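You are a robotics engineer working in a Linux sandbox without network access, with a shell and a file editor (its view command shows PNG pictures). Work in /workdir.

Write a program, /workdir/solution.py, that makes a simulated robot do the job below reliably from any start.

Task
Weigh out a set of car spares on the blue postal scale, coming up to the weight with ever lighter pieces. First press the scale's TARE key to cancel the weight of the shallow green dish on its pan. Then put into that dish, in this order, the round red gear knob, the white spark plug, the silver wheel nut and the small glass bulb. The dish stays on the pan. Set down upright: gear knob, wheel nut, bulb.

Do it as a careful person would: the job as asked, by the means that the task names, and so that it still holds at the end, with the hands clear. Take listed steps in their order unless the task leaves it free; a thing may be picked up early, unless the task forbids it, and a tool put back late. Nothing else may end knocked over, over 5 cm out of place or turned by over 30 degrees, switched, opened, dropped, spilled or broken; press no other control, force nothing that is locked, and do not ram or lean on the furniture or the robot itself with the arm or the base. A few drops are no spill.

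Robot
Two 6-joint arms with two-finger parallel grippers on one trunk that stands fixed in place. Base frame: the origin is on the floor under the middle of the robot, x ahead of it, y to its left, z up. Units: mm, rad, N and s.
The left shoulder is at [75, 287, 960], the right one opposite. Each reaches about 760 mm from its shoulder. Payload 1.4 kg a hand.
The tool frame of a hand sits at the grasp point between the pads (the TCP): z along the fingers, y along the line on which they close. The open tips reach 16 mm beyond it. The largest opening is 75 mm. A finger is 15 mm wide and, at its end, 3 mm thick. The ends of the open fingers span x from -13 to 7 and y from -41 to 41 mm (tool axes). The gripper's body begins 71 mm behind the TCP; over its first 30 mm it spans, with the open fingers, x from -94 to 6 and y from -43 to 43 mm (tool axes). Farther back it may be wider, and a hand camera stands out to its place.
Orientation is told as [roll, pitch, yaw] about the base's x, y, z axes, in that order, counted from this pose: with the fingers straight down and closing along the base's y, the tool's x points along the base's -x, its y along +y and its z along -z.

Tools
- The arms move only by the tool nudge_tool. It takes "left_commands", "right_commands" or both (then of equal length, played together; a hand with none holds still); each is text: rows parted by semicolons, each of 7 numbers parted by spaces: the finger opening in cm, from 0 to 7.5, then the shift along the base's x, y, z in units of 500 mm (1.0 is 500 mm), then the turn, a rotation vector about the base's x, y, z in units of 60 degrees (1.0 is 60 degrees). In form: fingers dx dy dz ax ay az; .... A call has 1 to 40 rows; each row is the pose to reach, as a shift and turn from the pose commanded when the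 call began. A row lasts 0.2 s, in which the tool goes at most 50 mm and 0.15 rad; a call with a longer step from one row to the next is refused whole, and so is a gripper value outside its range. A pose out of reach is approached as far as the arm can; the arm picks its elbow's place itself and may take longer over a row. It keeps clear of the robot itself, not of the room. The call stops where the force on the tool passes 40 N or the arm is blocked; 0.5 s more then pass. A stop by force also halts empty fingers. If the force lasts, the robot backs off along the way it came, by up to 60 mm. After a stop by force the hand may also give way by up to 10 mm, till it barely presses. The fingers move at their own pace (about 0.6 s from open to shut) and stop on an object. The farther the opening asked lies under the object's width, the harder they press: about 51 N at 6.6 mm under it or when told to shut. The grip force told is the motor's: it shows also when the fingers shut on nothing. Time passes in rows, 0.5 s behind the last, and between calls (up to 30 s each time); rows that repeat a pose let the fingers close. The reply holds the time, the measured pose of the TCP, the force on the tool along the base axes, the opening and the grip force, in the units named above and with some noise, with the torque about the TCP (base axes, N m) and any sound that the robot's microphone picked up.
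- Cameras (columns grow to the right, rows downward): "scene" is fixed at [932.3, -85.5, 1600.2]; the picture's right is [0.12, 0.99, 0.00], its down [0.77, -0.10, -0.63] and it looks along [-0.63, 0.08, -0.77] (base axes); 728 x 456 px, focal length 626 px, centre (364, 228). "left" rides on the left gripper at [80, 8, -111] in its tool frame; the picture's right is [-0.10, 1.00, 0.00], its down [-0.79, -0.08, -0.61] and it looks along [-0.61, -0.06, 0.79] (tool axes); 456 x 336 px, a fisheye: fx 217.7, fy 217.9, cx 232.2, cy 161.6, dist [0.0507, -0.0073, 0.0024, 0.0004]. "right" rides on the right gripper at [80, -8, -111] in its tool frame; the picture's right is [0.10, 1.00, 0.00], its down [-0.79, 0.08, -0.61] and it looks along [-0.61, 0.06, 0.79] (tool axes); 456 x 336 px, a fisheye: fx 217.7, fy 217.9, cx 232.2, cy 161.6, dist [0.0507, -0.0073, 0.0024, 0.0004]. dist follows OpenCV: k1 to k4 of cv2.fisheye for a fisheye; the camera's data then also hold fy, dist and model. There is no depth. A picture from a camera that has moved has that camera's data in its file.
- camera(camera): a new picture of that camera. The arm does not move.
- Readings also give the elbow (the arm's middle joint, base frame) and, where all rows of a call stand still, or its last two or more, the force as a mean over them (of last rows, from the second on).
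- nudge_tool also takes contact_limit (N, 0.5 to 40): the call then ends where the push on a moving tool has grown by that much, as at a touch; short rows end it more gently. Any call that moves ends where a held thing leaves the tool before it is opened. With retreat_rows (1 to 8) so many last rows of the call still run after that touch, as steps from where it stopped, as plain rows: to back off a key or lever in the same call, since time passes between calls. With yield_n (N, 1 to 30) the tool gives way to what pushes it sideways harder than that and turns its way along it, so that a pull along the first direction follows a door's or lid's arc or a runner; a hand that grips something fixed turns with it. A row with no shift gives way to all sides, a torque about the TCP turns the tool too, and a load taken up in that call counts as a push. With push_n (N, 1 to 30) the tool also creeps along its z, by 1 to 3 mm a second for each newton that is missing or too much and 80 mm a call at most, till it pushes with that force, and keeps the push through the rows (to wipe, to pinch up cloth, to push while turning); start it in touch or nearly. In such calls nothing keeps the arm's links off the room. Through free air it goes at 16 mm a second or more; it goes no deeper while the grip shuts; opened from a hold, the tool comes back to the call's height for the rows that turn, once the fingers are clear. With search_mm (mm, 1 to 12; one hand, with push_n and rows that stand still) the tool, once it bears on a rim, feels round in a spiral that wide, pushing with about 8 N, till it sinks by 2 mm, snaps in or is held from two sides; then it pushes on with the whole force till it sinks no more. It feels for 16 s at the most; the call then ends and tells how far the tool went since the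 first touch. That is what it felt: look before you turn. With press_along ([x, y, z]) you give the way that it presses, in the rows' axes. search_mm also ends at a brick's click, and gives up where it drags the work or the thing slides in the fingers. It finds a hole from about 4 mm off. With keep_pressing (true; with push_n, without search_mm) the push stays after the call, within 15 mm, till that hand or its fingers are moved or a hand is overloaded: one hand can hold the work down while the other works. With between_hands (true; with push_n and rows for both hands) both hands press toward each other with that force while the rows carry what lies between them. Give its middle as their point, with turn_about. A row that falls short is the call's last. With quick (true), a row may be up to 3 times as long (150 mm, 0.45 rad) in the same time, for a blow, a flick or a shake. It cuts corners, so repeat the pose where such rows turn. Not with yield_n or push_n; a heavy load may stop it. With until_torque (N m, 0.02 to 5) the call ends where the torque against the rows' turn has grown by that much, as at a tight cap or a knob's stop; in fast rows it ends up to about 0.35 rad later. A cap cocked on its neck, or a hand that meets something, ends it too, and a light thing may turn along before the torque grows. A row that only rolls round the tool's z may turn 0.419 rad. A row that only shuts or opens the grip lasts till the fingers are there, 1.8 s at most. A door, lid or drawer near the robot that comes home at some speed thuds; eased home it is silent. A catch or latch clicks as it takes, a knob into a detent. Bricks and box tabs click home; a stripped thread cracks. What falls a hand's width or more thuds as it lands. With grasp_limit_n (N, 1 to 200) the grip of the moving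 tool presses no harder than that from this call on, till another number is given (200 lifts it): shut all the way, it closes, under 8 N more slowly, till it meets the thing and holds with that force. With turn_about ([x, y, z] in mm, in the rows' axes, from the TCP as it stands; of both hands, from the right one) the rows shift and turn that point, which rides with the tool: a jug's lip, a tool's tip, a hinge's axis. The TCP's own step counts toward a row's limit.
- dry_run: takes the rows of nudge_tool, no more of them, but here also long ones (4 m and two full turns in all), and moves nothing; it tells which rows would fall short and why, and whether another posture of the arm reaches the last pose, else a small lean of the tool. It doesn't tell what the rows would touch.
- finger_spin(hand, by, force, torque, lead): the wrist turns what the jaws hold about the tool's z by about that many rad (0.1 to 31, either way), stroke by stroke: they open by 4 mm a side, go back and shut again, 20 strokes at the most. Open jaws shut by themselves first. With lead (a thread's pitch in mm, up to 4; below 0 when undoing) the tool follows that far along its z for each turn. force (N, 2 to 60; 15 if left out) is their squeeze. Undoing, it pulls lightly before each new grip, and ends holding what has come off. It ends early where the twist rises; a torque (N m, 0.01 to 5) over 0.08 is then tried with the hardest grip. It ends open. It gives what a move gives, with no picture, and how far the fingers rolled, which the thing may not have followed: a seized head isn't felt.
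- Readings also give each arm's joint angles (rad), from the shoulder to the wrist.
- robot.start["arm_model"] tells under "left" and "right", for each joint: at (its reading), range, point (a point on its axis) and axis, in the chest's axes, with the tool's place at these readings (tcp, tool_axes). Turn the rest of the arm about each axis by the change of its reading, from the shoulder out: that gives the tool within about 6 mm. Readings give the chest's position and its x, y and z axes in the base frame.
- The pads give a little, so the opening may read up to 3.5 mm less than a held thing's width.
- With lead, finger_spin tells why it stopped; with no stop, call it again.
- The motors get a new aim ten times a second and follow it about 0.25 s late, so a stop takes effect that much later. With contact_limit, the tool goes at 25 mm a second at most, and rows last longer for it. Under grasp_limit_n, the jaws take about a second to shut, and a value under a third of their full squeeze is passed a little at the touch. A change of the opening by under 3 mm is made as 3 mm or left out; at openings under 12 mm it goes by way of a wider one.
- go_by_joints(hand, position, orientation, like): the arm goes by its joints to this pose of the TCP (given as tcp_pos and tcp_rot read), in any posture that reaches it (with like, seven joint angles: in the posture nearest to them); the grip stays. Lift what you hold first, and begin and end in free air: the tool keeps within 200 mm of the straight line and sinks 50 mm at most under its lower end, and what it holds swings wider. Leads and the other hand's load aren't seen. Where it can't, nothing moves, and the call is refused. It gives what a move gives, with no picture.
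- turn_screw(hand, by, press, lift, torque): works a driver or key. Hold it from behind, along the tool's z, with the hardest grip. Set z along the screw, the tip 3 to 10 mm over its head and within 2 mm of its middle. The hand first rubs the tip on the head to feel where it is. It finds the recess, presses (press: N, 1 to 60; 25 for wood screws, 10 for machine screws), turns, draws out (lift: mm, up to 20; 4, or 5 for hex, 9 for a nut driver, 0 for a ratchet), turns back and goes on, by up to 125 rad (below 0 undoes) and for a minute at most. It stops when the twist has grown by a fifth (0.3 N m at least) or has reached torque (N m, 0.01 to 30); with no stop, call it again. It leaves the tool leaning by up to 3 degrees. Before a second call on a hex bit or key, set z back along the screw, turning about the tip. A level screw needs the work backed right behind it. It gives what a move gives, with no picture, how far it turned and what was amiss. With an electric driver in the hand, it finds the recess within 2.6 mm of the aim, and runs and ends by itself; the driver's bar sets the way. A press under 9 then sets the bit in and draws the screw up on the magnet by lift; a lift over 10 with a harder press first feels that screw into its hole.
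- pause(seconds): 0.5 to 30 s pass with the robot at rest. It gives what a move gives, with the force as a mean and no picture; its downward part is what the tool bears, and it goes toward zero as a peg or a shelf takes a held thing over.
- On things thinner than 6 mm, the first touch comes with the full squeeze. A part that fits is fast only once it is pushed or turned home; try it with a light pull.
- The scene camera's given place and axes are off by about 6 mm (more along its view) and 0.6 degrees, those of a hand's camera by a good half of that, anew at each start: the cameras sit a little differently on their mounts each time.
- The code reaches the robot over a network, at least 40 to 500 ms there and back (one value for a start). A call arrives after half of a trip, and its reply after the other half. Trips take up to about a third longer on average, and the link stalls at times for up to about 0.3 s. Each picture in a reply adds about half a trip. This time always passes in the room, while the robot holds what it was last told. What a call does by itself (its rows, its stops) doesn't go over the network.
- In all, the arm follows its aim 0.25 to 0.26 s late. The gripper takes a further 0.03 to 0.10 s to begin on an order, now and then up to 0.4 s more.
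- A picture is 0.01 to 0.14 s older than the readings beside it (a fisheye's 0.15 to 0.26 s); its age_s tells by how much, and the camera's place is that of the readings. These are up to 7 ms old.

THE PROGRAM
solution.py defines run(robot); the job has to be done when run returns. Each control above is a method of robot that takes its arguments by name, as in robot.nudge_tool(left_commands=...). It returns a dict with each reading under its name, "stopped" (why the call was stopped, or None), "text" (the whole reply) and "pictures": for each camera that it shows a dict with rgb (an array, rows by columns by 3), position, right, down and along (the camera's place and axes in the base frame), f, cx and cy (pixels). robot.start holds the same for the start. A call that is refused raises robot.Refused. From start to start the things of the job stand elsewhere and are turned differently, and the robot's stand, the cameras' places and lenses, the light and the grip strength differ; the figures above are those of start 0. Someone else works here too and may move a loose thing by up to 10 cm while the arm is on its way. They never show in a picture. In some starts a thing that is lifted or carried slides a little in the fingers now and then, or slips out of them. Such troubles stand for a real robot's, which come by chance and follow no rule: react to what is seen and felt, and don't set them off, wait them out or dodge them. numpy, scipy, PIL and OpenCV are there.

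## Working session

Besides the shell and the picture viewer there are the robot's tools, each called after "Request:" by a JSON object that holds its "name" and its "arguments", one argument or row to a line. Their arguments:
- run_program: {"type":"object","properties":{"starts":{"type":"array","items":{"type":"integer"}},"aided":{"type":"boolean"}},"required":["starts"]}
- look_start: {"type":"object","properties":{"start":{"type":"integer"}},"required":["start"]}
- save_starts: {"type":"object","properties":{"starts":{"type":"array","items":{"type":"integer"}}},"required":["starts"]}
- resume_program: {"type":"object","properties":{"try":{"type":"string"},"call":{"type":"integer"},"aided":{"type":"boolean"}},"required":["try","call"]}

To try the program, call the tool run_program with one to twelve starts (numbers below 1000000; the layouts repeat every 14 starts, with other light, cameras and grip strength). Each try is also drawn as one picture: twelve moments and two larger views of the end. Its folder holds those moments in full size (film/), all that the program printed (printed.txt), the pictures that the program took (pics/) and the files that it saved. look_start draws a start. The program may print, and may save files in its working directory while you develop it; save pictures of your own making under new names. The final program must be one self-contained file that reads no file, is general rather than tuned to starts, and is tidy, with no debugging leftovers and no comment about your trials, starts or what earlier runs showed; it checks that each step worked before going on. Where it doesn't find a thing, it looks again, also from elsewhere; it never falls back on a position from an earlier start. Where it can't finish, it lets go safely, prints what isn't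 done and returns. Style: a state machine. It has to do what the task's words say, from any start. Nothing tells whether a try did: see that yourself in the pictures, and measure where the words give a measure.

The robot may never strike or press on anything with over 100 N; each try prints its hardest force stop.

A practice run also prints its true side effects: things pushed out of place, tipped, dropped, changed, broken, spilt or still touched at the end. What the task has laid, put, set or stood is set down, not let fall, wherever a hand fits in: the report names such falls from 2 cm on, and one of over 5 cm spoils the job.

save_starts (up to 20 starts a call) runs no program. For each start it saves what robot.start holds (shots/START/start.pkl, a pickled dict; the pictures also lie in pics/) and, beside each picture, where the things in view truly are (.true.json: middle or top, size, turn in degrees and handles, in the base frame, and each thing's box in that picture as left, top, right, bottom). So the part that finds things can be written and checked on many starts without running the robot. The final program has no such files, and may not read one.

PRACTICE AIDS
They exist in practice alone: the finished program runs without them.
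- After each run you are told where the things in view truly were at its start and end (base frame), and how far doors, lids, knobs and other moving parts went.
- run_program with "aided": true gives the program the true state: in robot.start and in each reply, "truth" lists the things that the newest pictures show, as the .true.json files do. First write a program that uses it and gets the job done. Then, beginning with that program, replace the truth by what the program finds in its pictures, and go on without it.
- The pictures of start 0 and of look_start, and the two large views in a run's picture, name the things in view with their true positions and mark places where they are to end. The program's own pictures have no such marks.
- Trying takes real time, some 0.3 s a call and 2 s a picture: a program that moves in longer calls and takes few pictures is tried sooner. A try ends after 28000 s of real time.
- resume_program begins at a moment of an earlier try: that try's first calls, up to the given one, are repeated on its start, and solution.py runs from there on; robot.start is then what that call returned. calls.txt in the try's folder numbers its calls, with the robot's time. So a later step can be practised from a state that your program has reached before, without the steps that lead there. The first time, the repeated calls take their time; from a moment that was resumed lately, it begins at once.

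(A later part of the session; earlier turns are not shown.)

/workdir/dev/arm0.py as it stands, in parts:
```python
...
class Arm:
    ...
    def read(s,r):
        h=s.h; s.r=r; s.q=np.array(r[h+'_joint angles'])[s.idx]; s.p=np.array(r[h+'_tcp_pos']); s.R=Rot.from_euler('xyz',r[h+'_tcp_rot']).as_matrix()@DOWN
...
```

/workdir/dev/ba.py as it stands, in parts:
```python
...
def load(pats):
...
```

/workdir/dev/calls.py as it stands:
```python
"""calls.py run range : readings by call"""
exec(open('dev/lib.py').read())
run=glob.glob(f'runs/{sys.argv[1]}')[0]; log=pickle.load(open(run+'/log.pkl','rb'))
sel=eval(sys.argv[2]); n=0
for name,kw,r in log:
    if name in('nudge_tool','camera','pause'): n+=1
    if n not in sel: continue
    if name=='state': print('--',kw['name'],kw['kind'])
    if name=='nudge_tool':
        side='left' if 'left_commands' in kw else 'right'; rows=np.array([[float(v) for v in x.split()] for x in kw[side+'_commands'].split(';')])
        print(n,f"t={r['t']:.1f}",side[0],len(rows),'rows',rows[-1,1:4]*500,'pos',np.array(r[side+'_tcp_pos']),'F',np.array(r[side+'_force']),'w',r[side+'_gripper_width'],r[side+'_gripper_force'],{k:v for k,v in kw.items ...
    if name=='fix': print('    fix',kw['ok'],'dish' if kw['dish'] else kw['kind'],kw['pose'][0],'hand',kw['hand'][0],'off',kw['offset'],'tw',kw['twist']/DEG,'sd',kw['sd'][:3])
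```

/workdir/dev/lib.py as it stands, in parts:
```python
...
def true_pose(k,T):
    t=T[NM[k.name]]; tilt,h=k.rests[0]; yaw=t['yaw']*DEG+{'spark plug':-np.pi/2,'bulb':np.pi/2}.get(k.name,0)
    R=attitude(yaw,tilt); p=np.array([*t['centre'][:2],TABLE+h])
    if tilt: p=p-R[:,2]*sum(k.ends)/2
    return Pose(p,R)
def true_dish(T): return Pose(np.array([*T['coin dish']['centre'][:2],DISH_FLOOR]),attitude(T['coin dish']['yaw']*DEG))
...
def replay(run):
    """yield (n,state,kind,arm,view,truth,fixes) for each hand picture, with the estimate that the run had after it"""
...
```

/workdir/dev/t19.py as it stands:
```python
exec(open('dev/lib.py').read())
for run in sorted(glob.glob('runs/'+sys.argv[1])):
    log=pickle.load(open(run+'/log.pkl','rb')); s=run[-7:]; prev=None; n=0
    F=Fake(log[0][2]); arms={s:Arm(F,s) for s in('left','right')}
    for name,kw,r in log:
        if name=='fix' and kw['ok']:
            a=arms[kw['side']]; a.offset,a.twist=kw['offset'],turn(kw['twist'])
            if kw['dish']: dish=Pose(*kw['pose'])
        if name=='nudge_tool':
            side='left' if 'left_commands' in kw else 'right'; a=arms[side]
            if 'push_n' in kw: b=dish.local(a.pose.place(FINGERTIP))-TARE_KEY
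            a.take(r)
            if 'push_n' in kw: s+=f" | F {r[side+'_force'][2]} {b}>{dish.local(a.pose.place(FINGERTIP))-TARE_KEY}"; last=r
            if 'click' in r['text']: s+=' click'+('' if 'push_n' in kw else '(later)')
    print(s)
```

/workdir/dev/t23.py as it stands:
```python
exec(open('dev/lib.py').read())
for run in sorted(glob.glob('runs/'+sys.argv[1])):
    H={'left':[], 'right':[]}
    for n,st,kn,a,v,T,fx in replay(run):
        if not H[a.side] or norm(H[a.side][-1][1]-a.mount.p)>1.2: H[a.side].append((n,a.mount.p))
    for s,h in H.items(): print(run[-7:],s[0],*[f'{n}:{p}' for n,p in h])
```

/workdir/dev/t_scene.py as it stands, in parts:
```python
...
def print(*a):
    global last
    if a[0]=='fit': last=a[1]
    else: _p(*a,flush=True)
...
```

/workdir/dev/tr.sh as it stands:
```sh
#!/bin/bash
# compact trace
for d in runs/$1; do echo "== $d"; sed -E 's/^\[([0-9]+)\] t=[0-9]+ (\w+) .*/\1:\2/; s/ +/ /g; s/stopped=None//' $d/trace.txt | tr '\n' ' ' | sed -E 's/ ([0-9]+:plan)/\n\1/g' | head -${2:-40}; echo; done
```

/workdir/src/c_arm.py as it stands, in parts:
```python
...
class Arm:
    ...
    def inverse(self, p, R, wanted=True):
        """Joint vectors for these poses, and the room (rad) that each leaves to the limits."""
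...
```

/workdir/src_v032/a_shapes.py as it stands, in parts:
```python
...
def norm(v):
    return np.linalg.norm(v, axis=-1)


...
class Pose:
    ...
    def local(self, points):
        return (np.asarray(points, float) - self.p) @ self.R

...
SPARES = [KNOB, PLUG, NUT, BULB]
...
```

Request:
{"name": "run_program", "arguments": {
  "starts": [59,68,69,70,71,72,73,74,75,76,77,78],
  "aided": true
}}

```text
start 59: the program ran to its end; ended at 360 s after 155 calls; force stops 0; side effects: none; picture: runs/033_start59/film.png
truly, at the start (base frame, mm): postal scale tare key middle [453.0, -86.0, 809.0], slid to -0.0 (shut 0.0, open 3.0); gear knob middle [485.0, -282.0, 804.0], turned -46.0 degrees; coin dish top [562.0, -22.0, 819.0], turned 5.0 degrees; spark plug middle [627.0, -232.0, 789.0], turned 67.0 degrees; wheel nut middle [429.0, 262.0, 793.0], turned -2.0 degrees; tail lamp bulb middle [515.0, 219.0, 790.0], turned -17.0 degrees; postal scale middle [534.0, -24.0, 798.0], turned -85.0 degrees; coin dish middle [562.0, -22.0, 822.0], turned 5.0 degrees
truly, at the end (base frame, mm): postal scale tare key middle [453.0, -86.0, 809.0], slid to -0.0 (shut 0.0, open 3.0); gear knob middle [620.0, -26.0, 844.0], turned -32.0 degrees; coin dish top [562.0, -22.0, 819.0], turned 5.0 degrees; spark plug middle [538.0, -50.0, 829.0], turned 105.0 degrees; wheel nut middle [567.0, -2.0, 833.0], turned -60.0 degrees; tail lamp bulb middle [513.0, -15.0, 830.0], turned -150.0 degrees
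truly, parts that move: postal scale tare key slides from 0 (shut) to 3 (open) mm: -0 at the start, -0 to 3 on the way, -0 at the end; postage meter print key slides from 0 (shut) to 3 (open) mm: -0 at the start, -0 to -0 on the way, -0 at the end; postage meter rate key slides from 0 (shut) to 3 (open) mm: -0 at the start, -0 to -0 on the way, -0 at the end
descend: the bulb is not where it was
Done.

start 68: the program ran to its end; ended at 346 s after 147 calls; force stops 0; side effects: none; picture: runs/033_start68/film.png
truly, at the start (base frame, mm): postal scale tare key middle [389.0, 158.0, 809.0], slid to -0.0 (shut 0.0, open 3.0); gear knob middle [461.0, 51.0, 804.0], turned 43.0 degrees; coin dish top [443.0, 273.0, 819.0], turned 39.0 degrees; spark plug middle [612.0, 126.0, 789.0], turned -27.0 degrees; wheel nut middle [217.0, 409.0, 793.0], turned 40.0 degrees; tail lamp bulb middle [233.0, 468.0, 790.0], turned -117.0 degrees; coin dish middle [443.0, 273.0, 822.0], turned 39.0 degrees; postal scale middle [421.0, 255.0, 798.0], turned -51.0 degrees; envelope middle [524.0, 442.0, 782.0], turned -49.0 degrees; rubber stamp middle [624.0, 279.0, 819.0], turned -51.0 degrees; envelope middle [359.0, 644.0, 782.0], turned -55.0 degrees
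truly, at the end (base frame, mm): postal scale tare key middle [389.0, 158.0, 809.0], slid to -0.0 (shut 0.0, open 3.0); gear knob middle [417.0, 217.0, 844.0], turned 72.0 degrees; coin dish top [443.0, 273.0, 819.0], turned 39.0 degrees; spark plug middle [486.0, 307.0, 829.0], turned 46.0 degrees; wheel nut middle [423.0, 276.0, 833.0], turned 135.0 degrees; tail lamp bulb middle [470.0, 269.0, 830.0], turned -149.0 degrees; coin dish middle [443.0, 273.0, 822.0], turned 39.0 degrees; postal scale middle [421.0, 255.0, 798.0], turned -51.0 degrees; envelope middle [524.0, 442.0, 782.0], turned -49.0 degrees; envelope middle [359.0, 644.0, 782.0], turned -55.0 degrees; rubber stamp middle [624.0, 279.0, 819.0], turned -51.0 degrees
truly, parts that move: postal scale tare key slides from 0 (shut) to 3 (open) mm: -0 at the start, -0 to 3 on the way, -0 at the end; postage meter print key slides from 0 (shut) to 3 (open) mm: -0 at the start, -0 to -0 on the way, -0 at the end; postage meter rate key slides from 0 (shut) to 3 (open) mm: -0 at the start, -0 to -0 on the way, -0 at the end
Done.

start 69: the program ran to its end; ended at 337 s after 151 calls; force stops 0; side effects: none; picture: runs/033_start69/film.png
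truly, at the start (base frame, mm): postal scale tare key middle [437.0, -99.0, 809.0], slid to -0.0 (shut 0.0, open 3.0); gear knob middle [396.0, -328.0, 804.0], turned 21.0 degrees; coin dish top [554.0, -49.0, 819.0], turned -2.0 degrees; spark plug middle [613.0, -364.0, 789.0], turned 17.0 degrees; wheel nut middle [548.0, 99.0, 793.0], turned -42.0 degrees; tail lamp bulb middle [625.0, 228.0, 790.0], turned -42.0 degrees; postal scale middle [526.0, -47.0, 798.0], turned -92.0 degrees; coin dish middle [554.0, -49.0, 822.0], turned -2.0 degrees; rubber stamp middle [694.0, -165.0, 819.0], turned -92.0 degrees
truly, at the end (base frame, mm): postal scale tare key middle [437.0, -99.0, 809.0], slid to -0.0 (shut 0.0, open 3.0); gear knob middle [610.0, -61.0, 844.0], turned 64.0 degrees; coin dish top [554.0, -49.0, 819.0], turned -2.0 degrees; spark plug middle [527.0, -72.0, 829.0], turned 90.0 degrees; wheel nut middle [504.0, -29.0, 833.0], turned 0.0 degrees; tail lamp bulb middle [550.0, -23.0, 830.0], turned -120.0 degrees; postal scale middle [526.0, -47.0, 798.0], turned -92.0 degrees; coin dish middle [554.0, -49.0, 822.0], turned -2.0 degrees
truly, parts that move: postal scale tare key slides from 0 (shut) to 3 (open) mm: -0 at the start, -0 to 3 on the way, -0 at the end; postage meter print key slides from 0 (shut) to 3 (open) mm: -0 at the start, -0 to -0 on the way, -0 at the end; postage meter rate key slides from 0 (shut) to 3 (open) mm: -0 at the start, -0 to -0 on the way, -0 at the end
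Done.

start 70: the program ran to its end; ended at 359 s after 145 calls; force stops 0; side effects: none; picture: runs/033_start70/film.png
truly, at the start (base frame, mm): postal scale tare key middle [410.0, -78.0, 809.0], slid to -0.0 (shut 0.0, open 3.0); gear knob middle [457.0, -282.0, 804.0], turned -74.0 degrees; coin dish top [523.0, -21.0, 819.0], turned 1.0 degrees; spark plug middle [524.0, -333.0, 789.0], turned -171.0 degrees; wheel nut middle [382.0, 277.0, 793.0], turned -122.0 degrees; tail lamp bulb middle [504.0, 308.0, 790.0], turned 75.0 degrees; postal scale middle [495.0, -22.0, 798.0], turned -89.0 degrees; coin dish middle [523.0, -21.0, 822.0], turned 1.0 degrees; rubber stamp middle [670.0, -128.0, 819.0], turned -89.0 degrees; envelope middle [691.0, 63.0, 782.0], turned -87.0 degrees
truly, at the end (base frame, mm): postal scale tare key middle [410.0, -78.0, 809.0], slid to -0.0 (shut 0.0, open 3.0); gear knob middle [582.0, -6.0, 844.0], turned -59.0 degrees; coin dish top [523.0, -20.0, 819.0], turned 1.0 degrees; spark plug middle [505.0, -45.0, 829.0], turned -89.0 degrees; wheel nut middle [527.0, 0.0, 833.0], turned -74.0 degrees; tail lamp bulb middle [489.0, -6.0, 830.0], turned 61.0 degrees; postal scale middle [495.0, -22.0, 798.0], turned -89.0 degrees; coin dish middle [523.0, -20.0, 822.0], turned 1.0 degrees
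truly, parts that move: postal scale tare key slides from 0 (shut) to 3 (open) mm: -0 at the start, -0 to 3 on the way, -0 at the end
Done.

start 71: the program ran to its end; ended at 322 s after 137 calls; force stops 0; side effects: none; picture: runs/033_start71/film.png
truly, at the start (base frame, mm): postal scale tare key middle [428.0, -89.0, 809.0], slid to -0.0 (shut 0.0, open 3.0); gear knob middle [514.0, -207.0, 804.0], turned -4.0 degrees; coin dish top [539.0, -27.0, 819.0], turned 3.0 degrees; spark plug middle [435.0, -241.0, 789.0], turned 22.0 degrees; wheel nut middle [410.0, 206.0, 793.0], turned 153.0 degrees; tail lamp bulb middle [489.0, 155.0, 790.0], turned 111.0 degrees; postal scale middle [511.0, -29.0, 798.0], turned -87.0 degrees; coin dish middle [539.0, -27.0, 822.0], turned 3.0 degrees; rubber stamp middle [690.0, -128.0, 819.0], turned -87.0 degrees
truly, at the end (base frame, mm): postal scale tare key middle [428.0, -89.0, 809.0], slid to -0.0 (shut 0.0, open 3.0); gear knob middle [594.0, -27.0, 844.0], turned -5.0 degrees; coin dish top [539.0, -27.0, 819.0], turned 3.0 degrees; spark plug middle [514.0, -55.0, 829.0], turned 106.0 degrees; wheel nut middle [542.0, -9.0, 833.0], turned 135.0 degrees; tail lamp bulb middle [498.0, -13.0, 830.0], turned 45.0 degrees; postal scale middle [511.0, -29.0, 798.0], turned -87.0 degrees; coin dish middle [539.0, -27.0, 822.0], turned 3.0 degrees
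truly, parts that move: postal scale tare key slides from 0 (shut) to 3 (open) mm: -0 at the start, -0 to 3 on the way, -0 at the end; postage meter print key slides from 0 (shut) to 3 (open) mm: -0 at the start, -0 to -0 on the way, -0 at the end; postage meter rate key slides from 0 (shut) to 3 (open) mm: -0 at the start, -0 to -0 on the way, -0 at the end
Done.

start 72: the program ran to its end; ended at 309 s after 152 calls; force stops 0; side effects: none; picture: runs/033_start72/film.png
truly, at the start (base frame, mm): postal scale tare key middle [475.0, -63.0, 809.0], slid to -0.0 (shut 0.0, open 3.0); gear knob middle [552.0, -313.0, 804.0], turned 3.0 degrees; coin dish top [587.0, -5.0, 819.0], turned 1.0 degrees; spark plug middle [606.0, -154.0, 789.0], turned -39.0 degrees; wheel nut middle [511.0, 272.0, 793.0], turned -51.0 degrees; tail lamp bulb middle [567.0, 138.0, 790.0], turned 25.0 degrees; postal scale middle [560.0, -6.0, 798.0], turned -89.0 degrees; coin dish middle [587.0, -5.0, 822.0], turned 1.0 degrees
truly, at the end (base frame, mm): postal scale tare key middle [475.0, -63.0, 809.0], slid to -0.0 (shut 0.0, open 3.0); gear knob middle [643.0, -20.0, 844.0], turned 18.0 degrees; coin dish top [588.0, -6.0, 819.0], turned 1.0 degrees; spark plug middle [587.0, -7.0, 829.0], turned -31.0 degrees; wheel nut middle [535.0, -30.0, 833.0], turned -76.0 degrees; tail lamp bulb middle [547.0, 14.0, 830.0], turned 44.0 degrees
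truly, parts that move: postal scale tare key slides from 0 (shut) to 3 (open) mm: -0 at the start, -0 to 3 on the way, -0 at the end; postage meter print key slides from 0 (shut) to 3 (open) mm: -0 at the start, -0 to -0 on the way, -0 at the end; postage meter rate key slides from 0 (shut) to 3 (open) mm: -0 at the start, -0 to -0 on the way, -0 at the end
Done.

start 73: the program ran to its end; ended at 373 s after 156 calls; force stops 0; side effects: none; picture: runs/033_start73/film.png
truly, at the start (base frame, mm): postal scale tare key middle [453.0, -86.0, 809.0], slid to -0.0 (shut 0.0, open 3.0); gear knob middle [485.0, -282.0, 804.0], turned -46.0 degrees; coin dish top [562.0, -22.0, 819.0], turned 5.0 degrees; spark plug middle [627.0, -232.0, 789.0], turned 67.0 degrees; wheel nut middle [429.0, 262.0, 793.0], turned -2.0 degrees; tail lamp bulb middle [515.0, 219.0, 790.0], turned -17.0 degrees; postal scale middle [534.0, -24.0, 798.0], turned -85.0 degrees; coin dish middle [562.0, -22.0, 822.0], turned 5.0 degrees; rubber stamp middle [715.0, -119.0, 819.0], turned -85.0 degrees
truly, at the end (base frame, mm): postal scale tare key middle [453.0, -86.0, 809.0], slid to -0.0 (shut 0.0, open 3.0); gear knob middle [623.0, -28.0, 844.0], turned -14.0 degrees; coin dish top [562.0, -22.0, 819.0], turned 5.0 degrees; spark plug middle [540.0, -51.0, 829.0], turned 105.0 degrees; wheel nut middle [576.0, -7.0, 833.0], turned -46.0 degrees; tail lamp bulb middle [523.0, -9.0, 830.0], turned 75.0 degrees; postal scale middle [534.0, -24.0, 798.0], turned -85.0 degrees
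truly, parts that move: postal scale tare key slides from 0 (shut) to 3 (open) mm: -0 at the start, -0 to 3 on the way, -0 at the end; postage meter print key slides from 0 (shut) to 3 (open) mm: -0 at the start, -0 to -0 on the way, -0 at the end; postage meter rate key slides from 0 (shut) to 3 (open) mm: -0 at the start, -0 to -0 on the way, -0 at the end
Done.

start 74: the program ran to its end; ended at 344 s after 154 calls; force stops 0; side effects: none; picture: runs/033_start74/film.png
truly, at the start (base frame, mm): postal scale tare key middle [464.0, -158.0, 809.0], slid to -0.0 (shut 0.0, open 3.0); gear knob middle [522.0, -289.0, 804.0], turned -90.0 degrees; coin dish top [583.0, -114.0, 819.0], turned -5.0 degrees; spark plug middle [619.0, -379.0, 789.0], turned -1.0 degrees; wheel nut middle [514.0, 46.0, 793.0], turned 121.0 degrees; tail lamp bulb middle [553.0, 217.0, 790.0], turned -152.0 degrees; postal scale middle [555.0, -112.0, 798.0], turned -95.0 degrees; coin dish middle [583.0, -114.0, 822.0], turned -5.0 degrees; rubber stamp middle [717.0, -238.0, 819.0], turned -95.0 degrees
truly, at the end (base frame, mm): postal scale tare key middle [464.0, -158.0, 809.0], slid to -0.0 (shut 0.0, open 3.0); gear knob middle [645.0, -107.0, 844.0], turned -90.0 degrees; coin dish top [584.0, -114.0, 819.0], turned -6.0 degrees; spark plug middle [568.0, -137.0, 829.0], turned -90.0 degrees; wheel nut middle [598.0, -88.0, 833.0], turned 134.0 degrees; tail lamp bulb middle [548.0, -94.0, 830.0], turned -120.0 degrees; postal scale middle [555.0, -112.0, 798.0], turned -95.0 degrees; coin dish middle [584.0, -114.0, 822.0], turned -6.0 degrees
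truly, parts that move: postal scale tare key slides from 0 (shut) to 3 (open) mm: -0 at the start, -0 to 3 on the way, -0 at the end; postage meter print key slides from 0 (shut) to 3 (open) mm: -0 at the start, -0 to -0 on the way, -0 at the end
Done.

start 75: the program ran to its end; ended at 329 s after 138 calls; force stops 0; side effects: none; picture: runs/033_start75/film.png
truly, at the start (base frame, mm): postal scale tare key middle [492.0, -54.0, 809.0], slid to -0.0 (shut 0.0, open 3.0); gear knob middle [640.0, -182.0, 804.0], turned -45.0 degrees; coin dish top [601.0, 11.0, 819.0], turned 5.0 degrees; spark plug middle [534.0, -292.0, 789.0], turned -154.0 degrees; wheel nut middle [521.0, 242.0, 793.0], turned -18.0 degrees; tail lamp bulb middle [548.0, 168.0, 790.0], turned -127.0 degrees; postal scale middle [573.0, 9.0, 798.0], turned -85.0 degrees; coin dish middle [601.0, 11.0, 822.0], turned 5.0 degrees
truly, at the end (base frame, mm): postal scale tare key middle [492.0, -54.0, 809.0], slid to -0.0 (shut 0.0, open 3.0); gear knob middle [656.0, 3.0, 844.0], turned -29.0 degrees; coin dish top [601.0, 12.0, 819.0], turned 5.0 degrees; spark plug middle [584.0, -18.0, 829.0], turned -90.0 degrees; wheel nut middle [615.0, 34.0, 833.0], turned -45.0 degrees; tail lamp bulb middle [562.0, 27.0, 830.0], turned -105.0 degrees
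truly, parts that move: postal scale tare key slides from 0 (shut) to 3 (open) mm: -0 at the start, -0 to 3 on the way, -0 at the end; postage meter print key slides from 0 (shut) to 3 (open) mm: -0 at the start, -0 to -0 on the way, -0 at the end; postage meter rate key slides from 0 (shut) to 3 (open) mm: -0 at the start, -0 to -0 on the way, -0 at the end
Done.

start 76: the program ran to its end; ended at 411 s after 154 calls; force stops 0; side effects: none; picture: runs/033_start76/film.png
truly, at the start (base frame, mm): postal scale tare key middle [402.0, -47.0, 809.0], slid to -0.0 (shut 0.0, open 3.0); gear knob middle [453.0, -233.0, 804.0], turned -2.0 degrees; coin dish top [511.0, 18.0, 819.0], turned 5.0 degrees; spark plug middle [555.0, -200.0, 789.0], turned 170.0 degrees; wheel nut middle [430.0, 162.0, 793.0], turned 72.0 degrees; tail lamp bulb middle [394.0, 325.0, 790.0], turned -15.0 degrees; postal scale middle [484.0, 15.0, 798.0], turned -85.0 degrees; coin dish middle [511.0, 18.0, 822.0], turned 5.0 degrees; envelope middle [674.0, 111.0, 782.0], turned -83.0 degrees; rubber stamp middle [665.0, -80.0, 819.0], turned -85.0 degrees
truly, at the end (base frame, mm): postal scale tare key middle [402.0, -47.0, 809.0], slid to -0.0 (shut 0.0, open 3.0); gear knob middle [455.0, 26.0, 844.0], turned 10.0 degrees; coin dish top [511.0, 18.0, 819.0], turned 5.0 degrees; spark plug middle [518.0, -9.0, 829.0], turned 105.0 degrees; wheel nut middle [503.0, 33.0, 833.0], turned 134.0 degrees; tail lamp bulb middle [548.0, 40.0, 830.0], turned -121.0 degrees; postal scale middle [484.0, 15.0, 798.0], turned -85.0 degrees; coin dish middle [511.0, 18.0, 822.0], turned 5.0 degrees
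truly, parts that move: postal scale tare key slides from 0 (shut) to 3 (open) mm: -0 at the start, -0 to 3 on the way, -0 at the end; postage meter print key slides from 0 (shut) to 3 (open) mm: -0 at the start, -0 to -0 on the way, -0 at the end; postage meter rate key slides from 0 (shut) to 3 (open) mm: -0 at the start, -0 to -0 on the way, -0 at the end
descend: the spark plug is not where it was
Done.

start 77: the program ran to its end; ended at 356 s after 153 calls; force stops 0; side effects: none; picture: runs/033_start77/film.png
truly, at the start (base frame, mm): postal scale tare key middle [441.0, -77.0, 809.0], slid to -0.0 (shut 0.0, open 3.0); gear knob middle [412.0, -175.0, 804.0], turned -161.0 degrees; coin dish top [560.0, -33.0, 819.0], turned -6.0 degrees; spark plug middle [474.0, -318.0, 789.0], turned 101.0 degrees; wheel nut middle [540.0, 139.0, 793.0], turned -98.0 degrees; tail lamp bulb middle [511.0, 195.0, 790.0], turned 174.0 degrees; postal scale middle [533.0, -31.0, 798.0], turned -96.0 degrees; coin dish middle [560.0, -33.0, 822.0], turned -6.0 degrees; rubber stamp middle [693.0, -157.0, 819.0], turned -96.0 degrees
truly, at the end (base frame, mm): postal scale tare key middle [441.0, -77.0, 809.0], slid to -0.0 (shut 0.0, open 3.0); gear knob middle [619.0, -37.0, 844.0], turned -162.0 degrees; coin dish top [560.0, -33.0, 819.0], turned -6.0 degrees; spark plug middle [554.0, -63.0, 829.0], turned 75.0 degrees; wheel nut middle [564.0, -14.0, 833.0], turned -123.0 degrees; tail lamp bulb middle [525.0, -6.0, 830.0], turned -136.0 degrees
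truly, parts that move: postal scale tare key slides from 0 (shut) to 3 (open) mm: -0 at the start, -0 to 3 on the way, -0 at the end; postage meter print key slides from 0 (shut) to 3 (open) mm: -0 at the start, -0 to -0 on the way, -0 at the end; postage meter rate key slides from 0 (shut) to 3 (open) mm: -0 at the start, -0 to -0 on the way, -0 at the end
descend: the spark plug is not where it was
set_down: a pose is out of the right arm's reach
Done.

start 78: the program ran to its end; ended at 351 s after 137 calls; force stops 0; side effects: none; picture: runs/033_start78/film.png
truly, at the start (base frame, mm): postal scale tare key middle [436.0, -41.0, 809.0], slid to -0.0 (shut 0.0, open 3.0); gear knob middle [444.0, -183.0, 804.0], turned -167.0 degrees; coin dish top [546.0, 23.0, 819.0], turned 4.0 degrees; spark plug middle [560.0, -107.0, 789.0], turned -87.0 degrees; wheel nut middle [385.0, 236.0, 793.0], turned -11.0 degrees; tail lamp bulb middle [606.0, 176.0, 790.0], turned -129.0 degrees; postal scale middle [518.0, 21.0, 798.0], turned -86.0 degrees; coin dish middle [546.0, 23.0, 822.0], turned 4.0 degrees; rubber stamp middle [698.0, -76.0, 819.0], turned -86.0 degrees
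truly, at the end (base frame, mm): postal scale tare key middle [436.0, -41.0, 809.0], slid to -0.0 (shut 0.0, open 3.0); gear knob middle [599.0, 27.0, 844.0], turned -121.0 degrees; coin dish top [547.0, 21.0, 819.0], turned 4.0 degrees; spark plug middle [531.0, -9.0, 829.0], turned -90.0 degrees; wheel nut middle [494.0, 36.0, 833.0], turned 0.0 degrees; tail lamp bulb middle [537.0, 42.0, 830.0], turned -61.0 degrees; postal scale middle [518.0, 21.0, 798.0], turned -86.0 degrees
truly, parts that move: postal scale tare key slides from 0 (shut) to 3 (open) mm: -0 at the start, -0 to 3 on the way, -0 at the end; postage meter print key slides from 0 (shut) to 3 (open) mm: -0 at the start, -0 to -0 on the way, -0 at the end; postage meter rate key slides from 0 (shut) to 3 (open) mm: -0 at the start, -0 to -0 on the way, -0 at the end
Done.
```

```bash
cd /workdir && cp -r src src_v033; for s in 59 76 77; do dev/tr.sh "033*start$s" 400 | grep -A1 "not where\|out of the" | cut -c1-420; done; python3 dev/t23.py '033*' | cut -c1-110; python3 dev/t19.py '033*'; cat dev/rep.py | head -5; python3 dev/rep.py '033*' | cut -c1-200 | head -30
```

```text
114:plan  l h76 l23 o50 [521. 216. 790.]>h-60 l22 c2/3 at [-45. 12. 10.] 114:approach fit 0.73 116:descend fit None descend: the bulb is not where it was 119:recover 120:survey fit 0.93 fit 0.73 fit 0.7 fit 0.61
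122:plan  l h76 l23 o50 [553. 261. 790.]>h-60 l22 c2/3 at [-45. 12. 10.] 122:approach fit 0.77 124:descend fit 0.79 miss  fit 0.75 miss [0.7 5. 0.7] fit 0.75 miss [1.3 1.1 0.5] 139:close width 17.5 140:aim  l >h-60 l23 c2/3 at [-45. 12. 10.] 140:carry 142:set_down dish 0.89 dish 0.85 rest [ 0.8 -2.7 2.8] 152:inspect fit 0.77 153:survey fit 0.93 fit 0.72 fit 0.71 fit 0.61
56:plan  r h82 l22 o46 [ 552. -182. 789.]>h15 l22 c2/4 at [ 15. -24. 9.] 56:approach fit 0.77 58:descend fit None descend: the spark plug is not where it was 61:recover 62:survey fit 0.69 fit 0.66 fit 0.65 fit 0.62
64:plan  r h83 l23 o46 [ 499. -126. 789.]>h15 l22 c2/3 at [ 15. -24. 9.] 64:approach fit 0.79 66:descend fit 0.8 miss  fit 0.78 miss [0.4 2.3 1. ] 76:close width 14.4 77:aim  r >h15 l23 c2/3 at [ 15. -24. 9.] 77:carry 79:set_down dish 0.99 dish 0.94 rest [0.5 0.8 1.8] 88:inspect fit 0.76 89:survey fit 0.75 fit 0.72 fit 0.64 fit 0.61
43:plan  r h12 l23 o46 [ 497. -321. 789.]>h0 l22 c1/6 at [-15. -24. 9.] 43:approach fit 0.83 45:descend fit None descend: the spark plug is not where it was 48:recover 49:survey fit 0.95 fit 0.73 fit 0.82 fit 0.69
51:plan  r h11 l15 o46 [ 544. -385. 789.]>h0 l15 c0/6 at [-15. -24. 9.] 51:approach fit 0.83 53:descend fit 0.74 miss  fit 0.74 miss [0.7 0.3 1.3] 63:close width 14.6 64:aim  r >h0 l14 c0/6 at [-15. -24. 9.] 64:carry 66:set_down dish 0.92 dish 0.93 set_down: a pose is out of the right arm's reach 69:recover 69:review dish 0.93 fit None 72:aim  r >h-15 l22 c0/23 at [ 5. -30. 10.] 72:carry 74:set_down dish 0.97 dish 0.
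88:plan  l h-35 l30 o50 [546. 135. 789.]>h-30 l38 c3/5 at [ 5. 18. 10.] 88:approach dish 0.76 dish 0.76
start59 l 79:[  80.7    5.8 -111.7] 84:[  79.7    6.3 -110.2]
start59 r 4:[  81.2   -4.6 -111.7] 7:[  80.2   -4.1 -110.7]
start68 l 4:[  80.2    7.  -112.5] 7:[  77.2    7.  -114. ] 22:[  76.7    6.5 -113. ]
start68 r
start69 l 83:[  77.    13.7 -110.9]
start69 r 4:[  80.8   -9.8 -110.1] 7:[  79.8  -10.3 -108.6] 50:[  79.3  -10.8 -107.6]
start70 l 78:[  81.9    7.1 -111.4] 81:[  79.4    8.6 -107.4] 83:[  78.4    9.1 -105.4]
start70 r 4:[  80.6   -2.7 -108.2]
start71 l 70:[  71.9    4.2 -116.3] 73:[  77.9    8.7 -112.8] 75:[  76.9    8.7 -110.8]
start71 r 4:[  76.4   -6.2 -111.7]
start72 l 84:[  79.9    6.8 -112.4] 89:[  80.9    9.8 -108.9]
start72 r 4:[  81.6   -7.7 -109.1] 7:[  82.1   -8.2 -110.1] 21:[  83.1   -8.7 -111.6]
start73 l 4:[  72.4    9.1 -107.8] 92:[  71.9    9.6 -106.8]
start73 r 8:[  81.8   -7.3 -114.2]
start74 l 111:[  80.1    6.8 -112.3] 114:[  80.1    8.8 -112.3] 116:[  79.6    8.3 -111.3]
start74 r 4:[  78.6   -9.1 -111.2]
start75 l 79:[  79.4    5.7 -113.1] 82:[  77.9    6.7 -110.6]
start75 r 4:[  79.9   -6.8 -111.3] 21:[  78.9   -5.8 -109.3]
start76 l 4:[  80.1    8.3 -111.8]
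start76 r 23:[  81.5   -5.4 -107.4] 28:[  80.5   -5.9 -105.9]
start77 l 90:[  80.1    6.7 -112.4] 95:[  80.6    8.7 -111.9] 127:[  78.6    9.2 -108.9]
start77 r 4:[  76.3   -6.1 -109.3]
start78 l 22:[  81.    10.2 -111.8] 25:[  81.5    9.7 -113.3] 27:[  82.5    9.7 -114.8]
start78 r 4:[  78.7   -9.7 -111.6] 7:[  79.7   -9.2 -113.1]
start59 | F 8.7 [-0.7  0.2  2.5]>[-0.7  0.4 -3.3] click
start68 | F 9.4 [-0.3  1.6  2.2]>[-0.5  2.2 -3.4] click
start69 | F 8.3 [-1.6  0.   3.8]>[-1.3  0.5 -4.3] click
start70 | F 8.6 [-1.7  0.4  2.1]>[-1.7  0.8 -1.8] click
start71 | F 9.6 [-0.3  0.4  2.3]>[-0.5  0.5 -3.1] click
start72 | F 8.9 [-0.9  1.   1.8]>[-0.9  1.3 -2. ] click
start73 | F 6.6 [ 0.8 -0.1  3.7]>[ 0.6  0.1 -0.9] click
start74 | F 8.7 [1.5 0.6 2.4]>[ 1.3  0.6 -1.5] click
start75 | F 8.9 [-1.9 -1.3 -0.6]>[-1.8 -1.1 -4.1] click
start76 | F 8.3 [ 0.3 -1.6  5. ]>[-0.  -1.1 -4.3] click
start77 | F 10.1 [-3.3 -2.4  1. ]>[-3.1 -2.3 -2.6] click
start78 | F 7.4 [-1.7 -2.1  3.4]>[-1.8 -1.9 -0.7] click
"""compact report: odd true moves, end state, low scores"""
exec(open('dev/lib.py').read())
import re
for run in sorted(sum((glob.glob('runs/'+a) for a in sys.argv[1:]),[])):
    log=pickle.load(open(run+'/log.pkl','rb')); n=0; last={}; st={'name':'','kind':''}; out=[]; held=set()
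033_start59 [57 -9]t0 [-26 -26]t0 [ 7 19]t0 [-48  11]t0 minfit 0.56 mindish 0.71 plans 7 grips 4 Done.
  116-119 descend/bulb: bulb [547 265 790 -17   0] d[32 46]
033_start68 [-55 -27]t0 [55 -1]t0 [-14  15]t0 [ 18 -20]t0 minfit 0.48 mindish 0.79 plans 5 grips 4 Done.
  55-63 descend/plug: plug [609 128 789 -28   0] d[-3  2]
033_start69 [ 56 -10]t0 [-26 -24]t0 [-51  18]t0 [-5 26]t0 minfit 0.45 mindish 0.53 plans 8 grips 4 Done.
033_start70 [59 13]t0 [-18 -25]t0 [ 4 20]t0 [-34  15]t0 minfit 0.49 mindish 0.76 plans 6 grips 4 Done.
033_start71 [55 -3]t0 [-26 -27]t0 [ 4 18]t0 [-40  16]t0 minfit 0.42 mindish 0.72 plans 7 grips 4 Done.
033_start72 [ 55 -15]t0 [-1 -1]t0 [-53 -23]t0 [-41  21]t0 minfit 0.52 mindish 0.76 plans 6 grips 4 Done.
033_start73 [ 60 -11]t0 [-24 -27]t0 [15 14]t0 [-38  16]t0 minfit 0.5 mindish 0.77 plans 6 grips 4 Done.
033_start74 [60 13]t0 [-14 -25]t0 [11 27]t0 [-38  16]t0 minfit 0.54 mindish 0.71 plans 7 grips 4 Done.
033_start75 [ 54 -14]t0 [-20 -28]t0 [16 21]t0 [-38  18]t0 minfit 0.52 mindish 0.52 plans 7 grips 4 Done.
033_start76 [-55  13]t0 [  5 -28]t0 [-7 16]t0 [39 19]t0 minfit 0.5 mindish 0.73 plans 8 grips 4 Done.
  58-61 descend/plug: plug [ 503 -144  789  170    0] d[-52  56]
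033_start77 [59  2]t0 [ -3 -30]t0 [ 2 19]t0 [-38  23]t0 minfit 0.58 mindish 0.64 plans 8 grips 4 Done.
  45-48 descend/plug: plug [ 521 -382  789  100    0] d[ 47 -64]
  69-71 review/plug: plug [533 -51 880  89   5] d[7 5]
033_start78 [52  2]t0 [-18 -29]t0 [-52  19]t0 [-9 22]t0 minfit 0.44 mindish 0.68 plans 6 grips 4 Done.
```

```bash
cd /workdir && python3 dev/calls.py '033*start77' 'range(64,80)' | cut -c1-190; H=300 python3 dev/show.py '033*start77' '[67,69,71,72]' 4 1;  dev/tr.sh "033*start77" 400 | grep "out of the" | cut -c380-800
```

```text
64 t=174.2 r 3 rows [0. 0. 0.] pos [ 531.  -383.9  802.5] F [-3.4  1.2 -0.4] w 14.6 16.7 {'grasp_limit_n': 20} 
-- aim spark plug
-- carry spark plug
65 t=183.0 r 4 rows [ 8.6 -1.5 27.6] pos [ 537.4 -384.8  820.6] F [ 4.2 -1.2 -1.5] w 14.6 16.4  
66 t=188.1 r 23 rows [  5.7 331.8  68.2] pos [545.3 -54.9 897.9] F [-3.6 -2.  -0.9] w 14.6 16.4  
-- set_down spark plug
    fix True dish [566.7 -37.7 820. ] hand [543.  -63.  890.7] off [-2.3 -8.1 -7.2] tw [0.8 3.6 1.2] sd [0.9 1.  1.1]
68 t=190.1 r 6 rows [  4.8   0.9 -40.1] pos [549.3 -55.1 856.5] F [1.8 1.3 0. ] w 14.6 16.8  
    fix True dish [566.7 -37.7 820. ] hand [537.9 -60.4 848.6] off [-11.4  -5.3  -7.9] tw [1.1 3.6 1. ] sd [0.6 0.6 0.6]
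-- recover spark plug
-- review spark plug
70 t=192.2 r 7 rows [ 7.6  3.8 55.1] pos [556.4 -52.  901. ] F [ 1.3  0.6 -1.9] w 14.6 16.8  
    fix True dish [566.7 -37.7 820. ] hand [544.  -55.6 892. ] off [-12.4  -3.6  -9. ] tw [1.1 3.8 0.8] sd [0.7 0.7 0.6]
-- aim spark plug
-- carry spark plug
73 t=200.2 r 3 rows [ 1.4  0.7 18.1] pos [558.6 -50.2 924.2] F [-0.7 -0.5 -1. ] w 14.6 16.3  
74 t=203.8 r 15 rows [ 26.1  -9.5 -13. ] pos [584.4 -58.  911.8] F [9.9 5.9 0.5] w 14.6 16.6  
-- set_down spark plug
    fix True dish [566.7 -37.7 820. ] hand [578.7 -59.8 904.5] off [-5.7 -1.8 -7.3] tw [0.5 3.2 0.4] sd [1.2 0.7 0.7]
76 t=206.1 r 8 rows [-14.1  -8.  -66.5] pos [571.  -64.8 855.6] F [1.5 2.1 0.1] w 14.6 16.7  
    fix True dish [566.7 -37.7 820. ] hand [570.2 -71.4 848.1] off [-0.8 -6.6 -7.5] tw [0.5 3.4 0.9] sd [1.2 0.7 0.6]
78 t=207.4 r 3 rows [-4.1  8.8 13.4] pos [565.9 -59.  854.9] F [ 2.1  1.4 -1. ] w 14.6 16.7  
79 t=209.2 r 6 rows [ -4.1  -2.1 -22.3] pos [565.3 -58.9 852.9] F [-2.9 -2.3  0.3] w 14.6 16.2  
.] 72:carry 74:set_down dish 0.97 dish 0.97 rest [ 4. -1.1 -1. ] 85:inspect fit 0.79 86:survey fit 0.95 fit 0.78 fit 0.83 fit 0.7
```

View /workdir/pics/m.png

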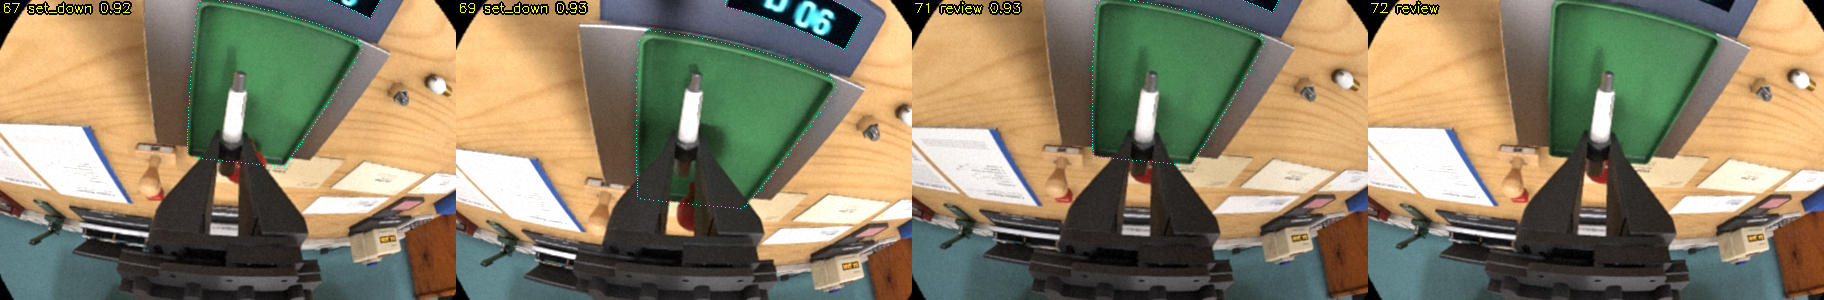

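```bash
cd /workdir && cat > /tmp/t.py <<'E'
exec(open('dev/lib.py').read())
np.set_printoptions(precision=3)
run=glob.glob('runs/033*start77')[0]
for n,st,kn,a,v,T,fx in replay(run):
    if n in(67,69):
        print(n,a.q,a.low,a.high)
        for d in (0,10,20,30):
            P=a.pose; p=np.array([549,-61,848-d]); print(a.inverse(p[None],P.R[None]), norm(p - 150 * P.R[:, 2] - 44 * P.R[:, 0]-a.pivots[1]))
E
python3 /tmp/t.py
```

```text
67 [0.469 1.004 0.668 1.094 1.681 0.417] [-2.583 -1.536  0.315 -1.536  0.035 -2.059] [3.019 2.059 3.054 1.536 3.107 2.059]
(array([[0.467, 1.03 , 0.787, 0.947, 1.679, 0.415]]), array([0.472])) 517.2713936755706
(array([[0.467, 1.032, 0.823, 0.909, 1.679, 0.415]]), array([0.508])) 516.5176119154837
(array([[0.467, 1.036, 0.855, 0.873, 1.679, 0.415]]), array([0.54])) 515.9565796873624
(array([[0.467, 1.042, 0.883, 0.839, 1.679, 0.415]]), array([0.568])) 515.5889262062254
69 [0.459 1.21  0.421 1.215 1.665 0.429] [-2.583 -1.536  0.315 -1.536  0.035 -2.059] [3.019 2.059 3.054 1.536 3.107 2.059]
(array([[0.45 , 1.457, 0.315, 1.464, 1.663, 0.42 ]]), array([-0.497])) 529.5519422145608
(array([[0.45 , 1.376, 0.315, 1.354, 1.663, 0.42 ]]), array([-0.717])) 528.8117853219845
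(array([[0.45 , 1.351, 0.315, 1.277, 1.663, 0.42 ]]), array([-0.39])) 528.2599256877584
(array([[0.45 , 1.315, 0.331, 1.197, 1.663, 0.42 ]]), array([0.016])) 527.8969538459635
```

```bash
cd /workdir && H=600 python3 dev/show.py '033*start77' '[69,77]' 2 1
```

```text
(no output)
```

View /workdir/pics/m.png

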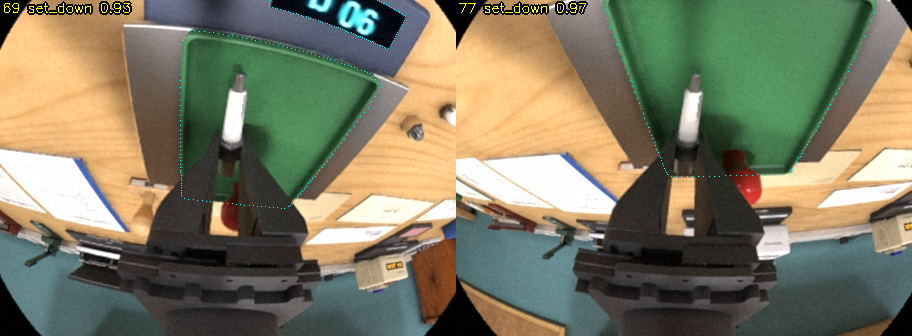

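```bash
cd /workdir && cat > dev/t24.py <<'E'
exec(open('dev/lib.py').read())
J=[];E=[]
for run in sorted(sum((glob.glob('runs/'+p) for p in sys.argv[1:]),[])):
    log=pickle.load(open(run+'/log.pkl','rb')); st={'name':''}; fx=[]; n=0; pend=None; T={}
    for name,kw,r in log:
        if name in('nudge_tool','camera','pause'): n+=1
        if r and r.get('truth'): T.update({t['name']:t for t in r['truth'] if 'centre' in t})
        if name=='state':
            if kw['name']=='plan' and pend:
                k,p,dish,m,j=pend; tp=true_pose(k,T); e=(true_dish(T).local(tp.p)-dish.local(p))[:2]; E.append((norm(e),run[5:],m,k.name,e,j)); pend=None
            st=kw; fx=[]
        if name=='fix': fx.append(kw)
        if name=='things' and st['name']=='set_down' and len(fx)==2 and st['kind'] in kw:
            j=fx[1]['offset']-fx[0]['offset']; J.append(norm(j[:2])); k=[k for k in SPARES if k.name==st['kind']][0]; pend=(k,kw[k.name][0],Pose(*fx[1]['pose']),n,j)
print(len(J),np.percentile(J,[50,80,95,100]),np.percentile([e[0] for e in E],[50,80,95,100]))
for e in sorted(E,key=lambda e:-e[0])[:8]: print(*e[1:])
E
python3 dev/t24.py '033*' '032*'
```

```text
96 [1.7 2.4 3.5 6.8] [ 2.3  3.7  5.8 10.2]
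032_start59 105 spark plug [-5.2 -8.8] [-0.7  0.2 -1.4]
032_start59 64 gear knob [ 3.9 -8.6] [-1.   2.1  0.1]
032_start63 67 gear knob [-5.1 -7.5] [-0.4 -0.2  0.5]
032_start63 138 wheel nut [ 0.4 -7.1] [ 0.5  1.7 -1. ]
033_start77 122 wheel nut [-3.9 -4.7] [-1.3 -2.  -0.2]
032_start58 100 spark plug [ 2.2 -5.3] [-2.2 -3.2 -2.3]
033_start75 43 gear knob [4.2 3.7] [ 0.1  1.9 -2.8]
032_start60 133 bulb [-5.  -0.2] [-6.3 -1.   1.1]
```

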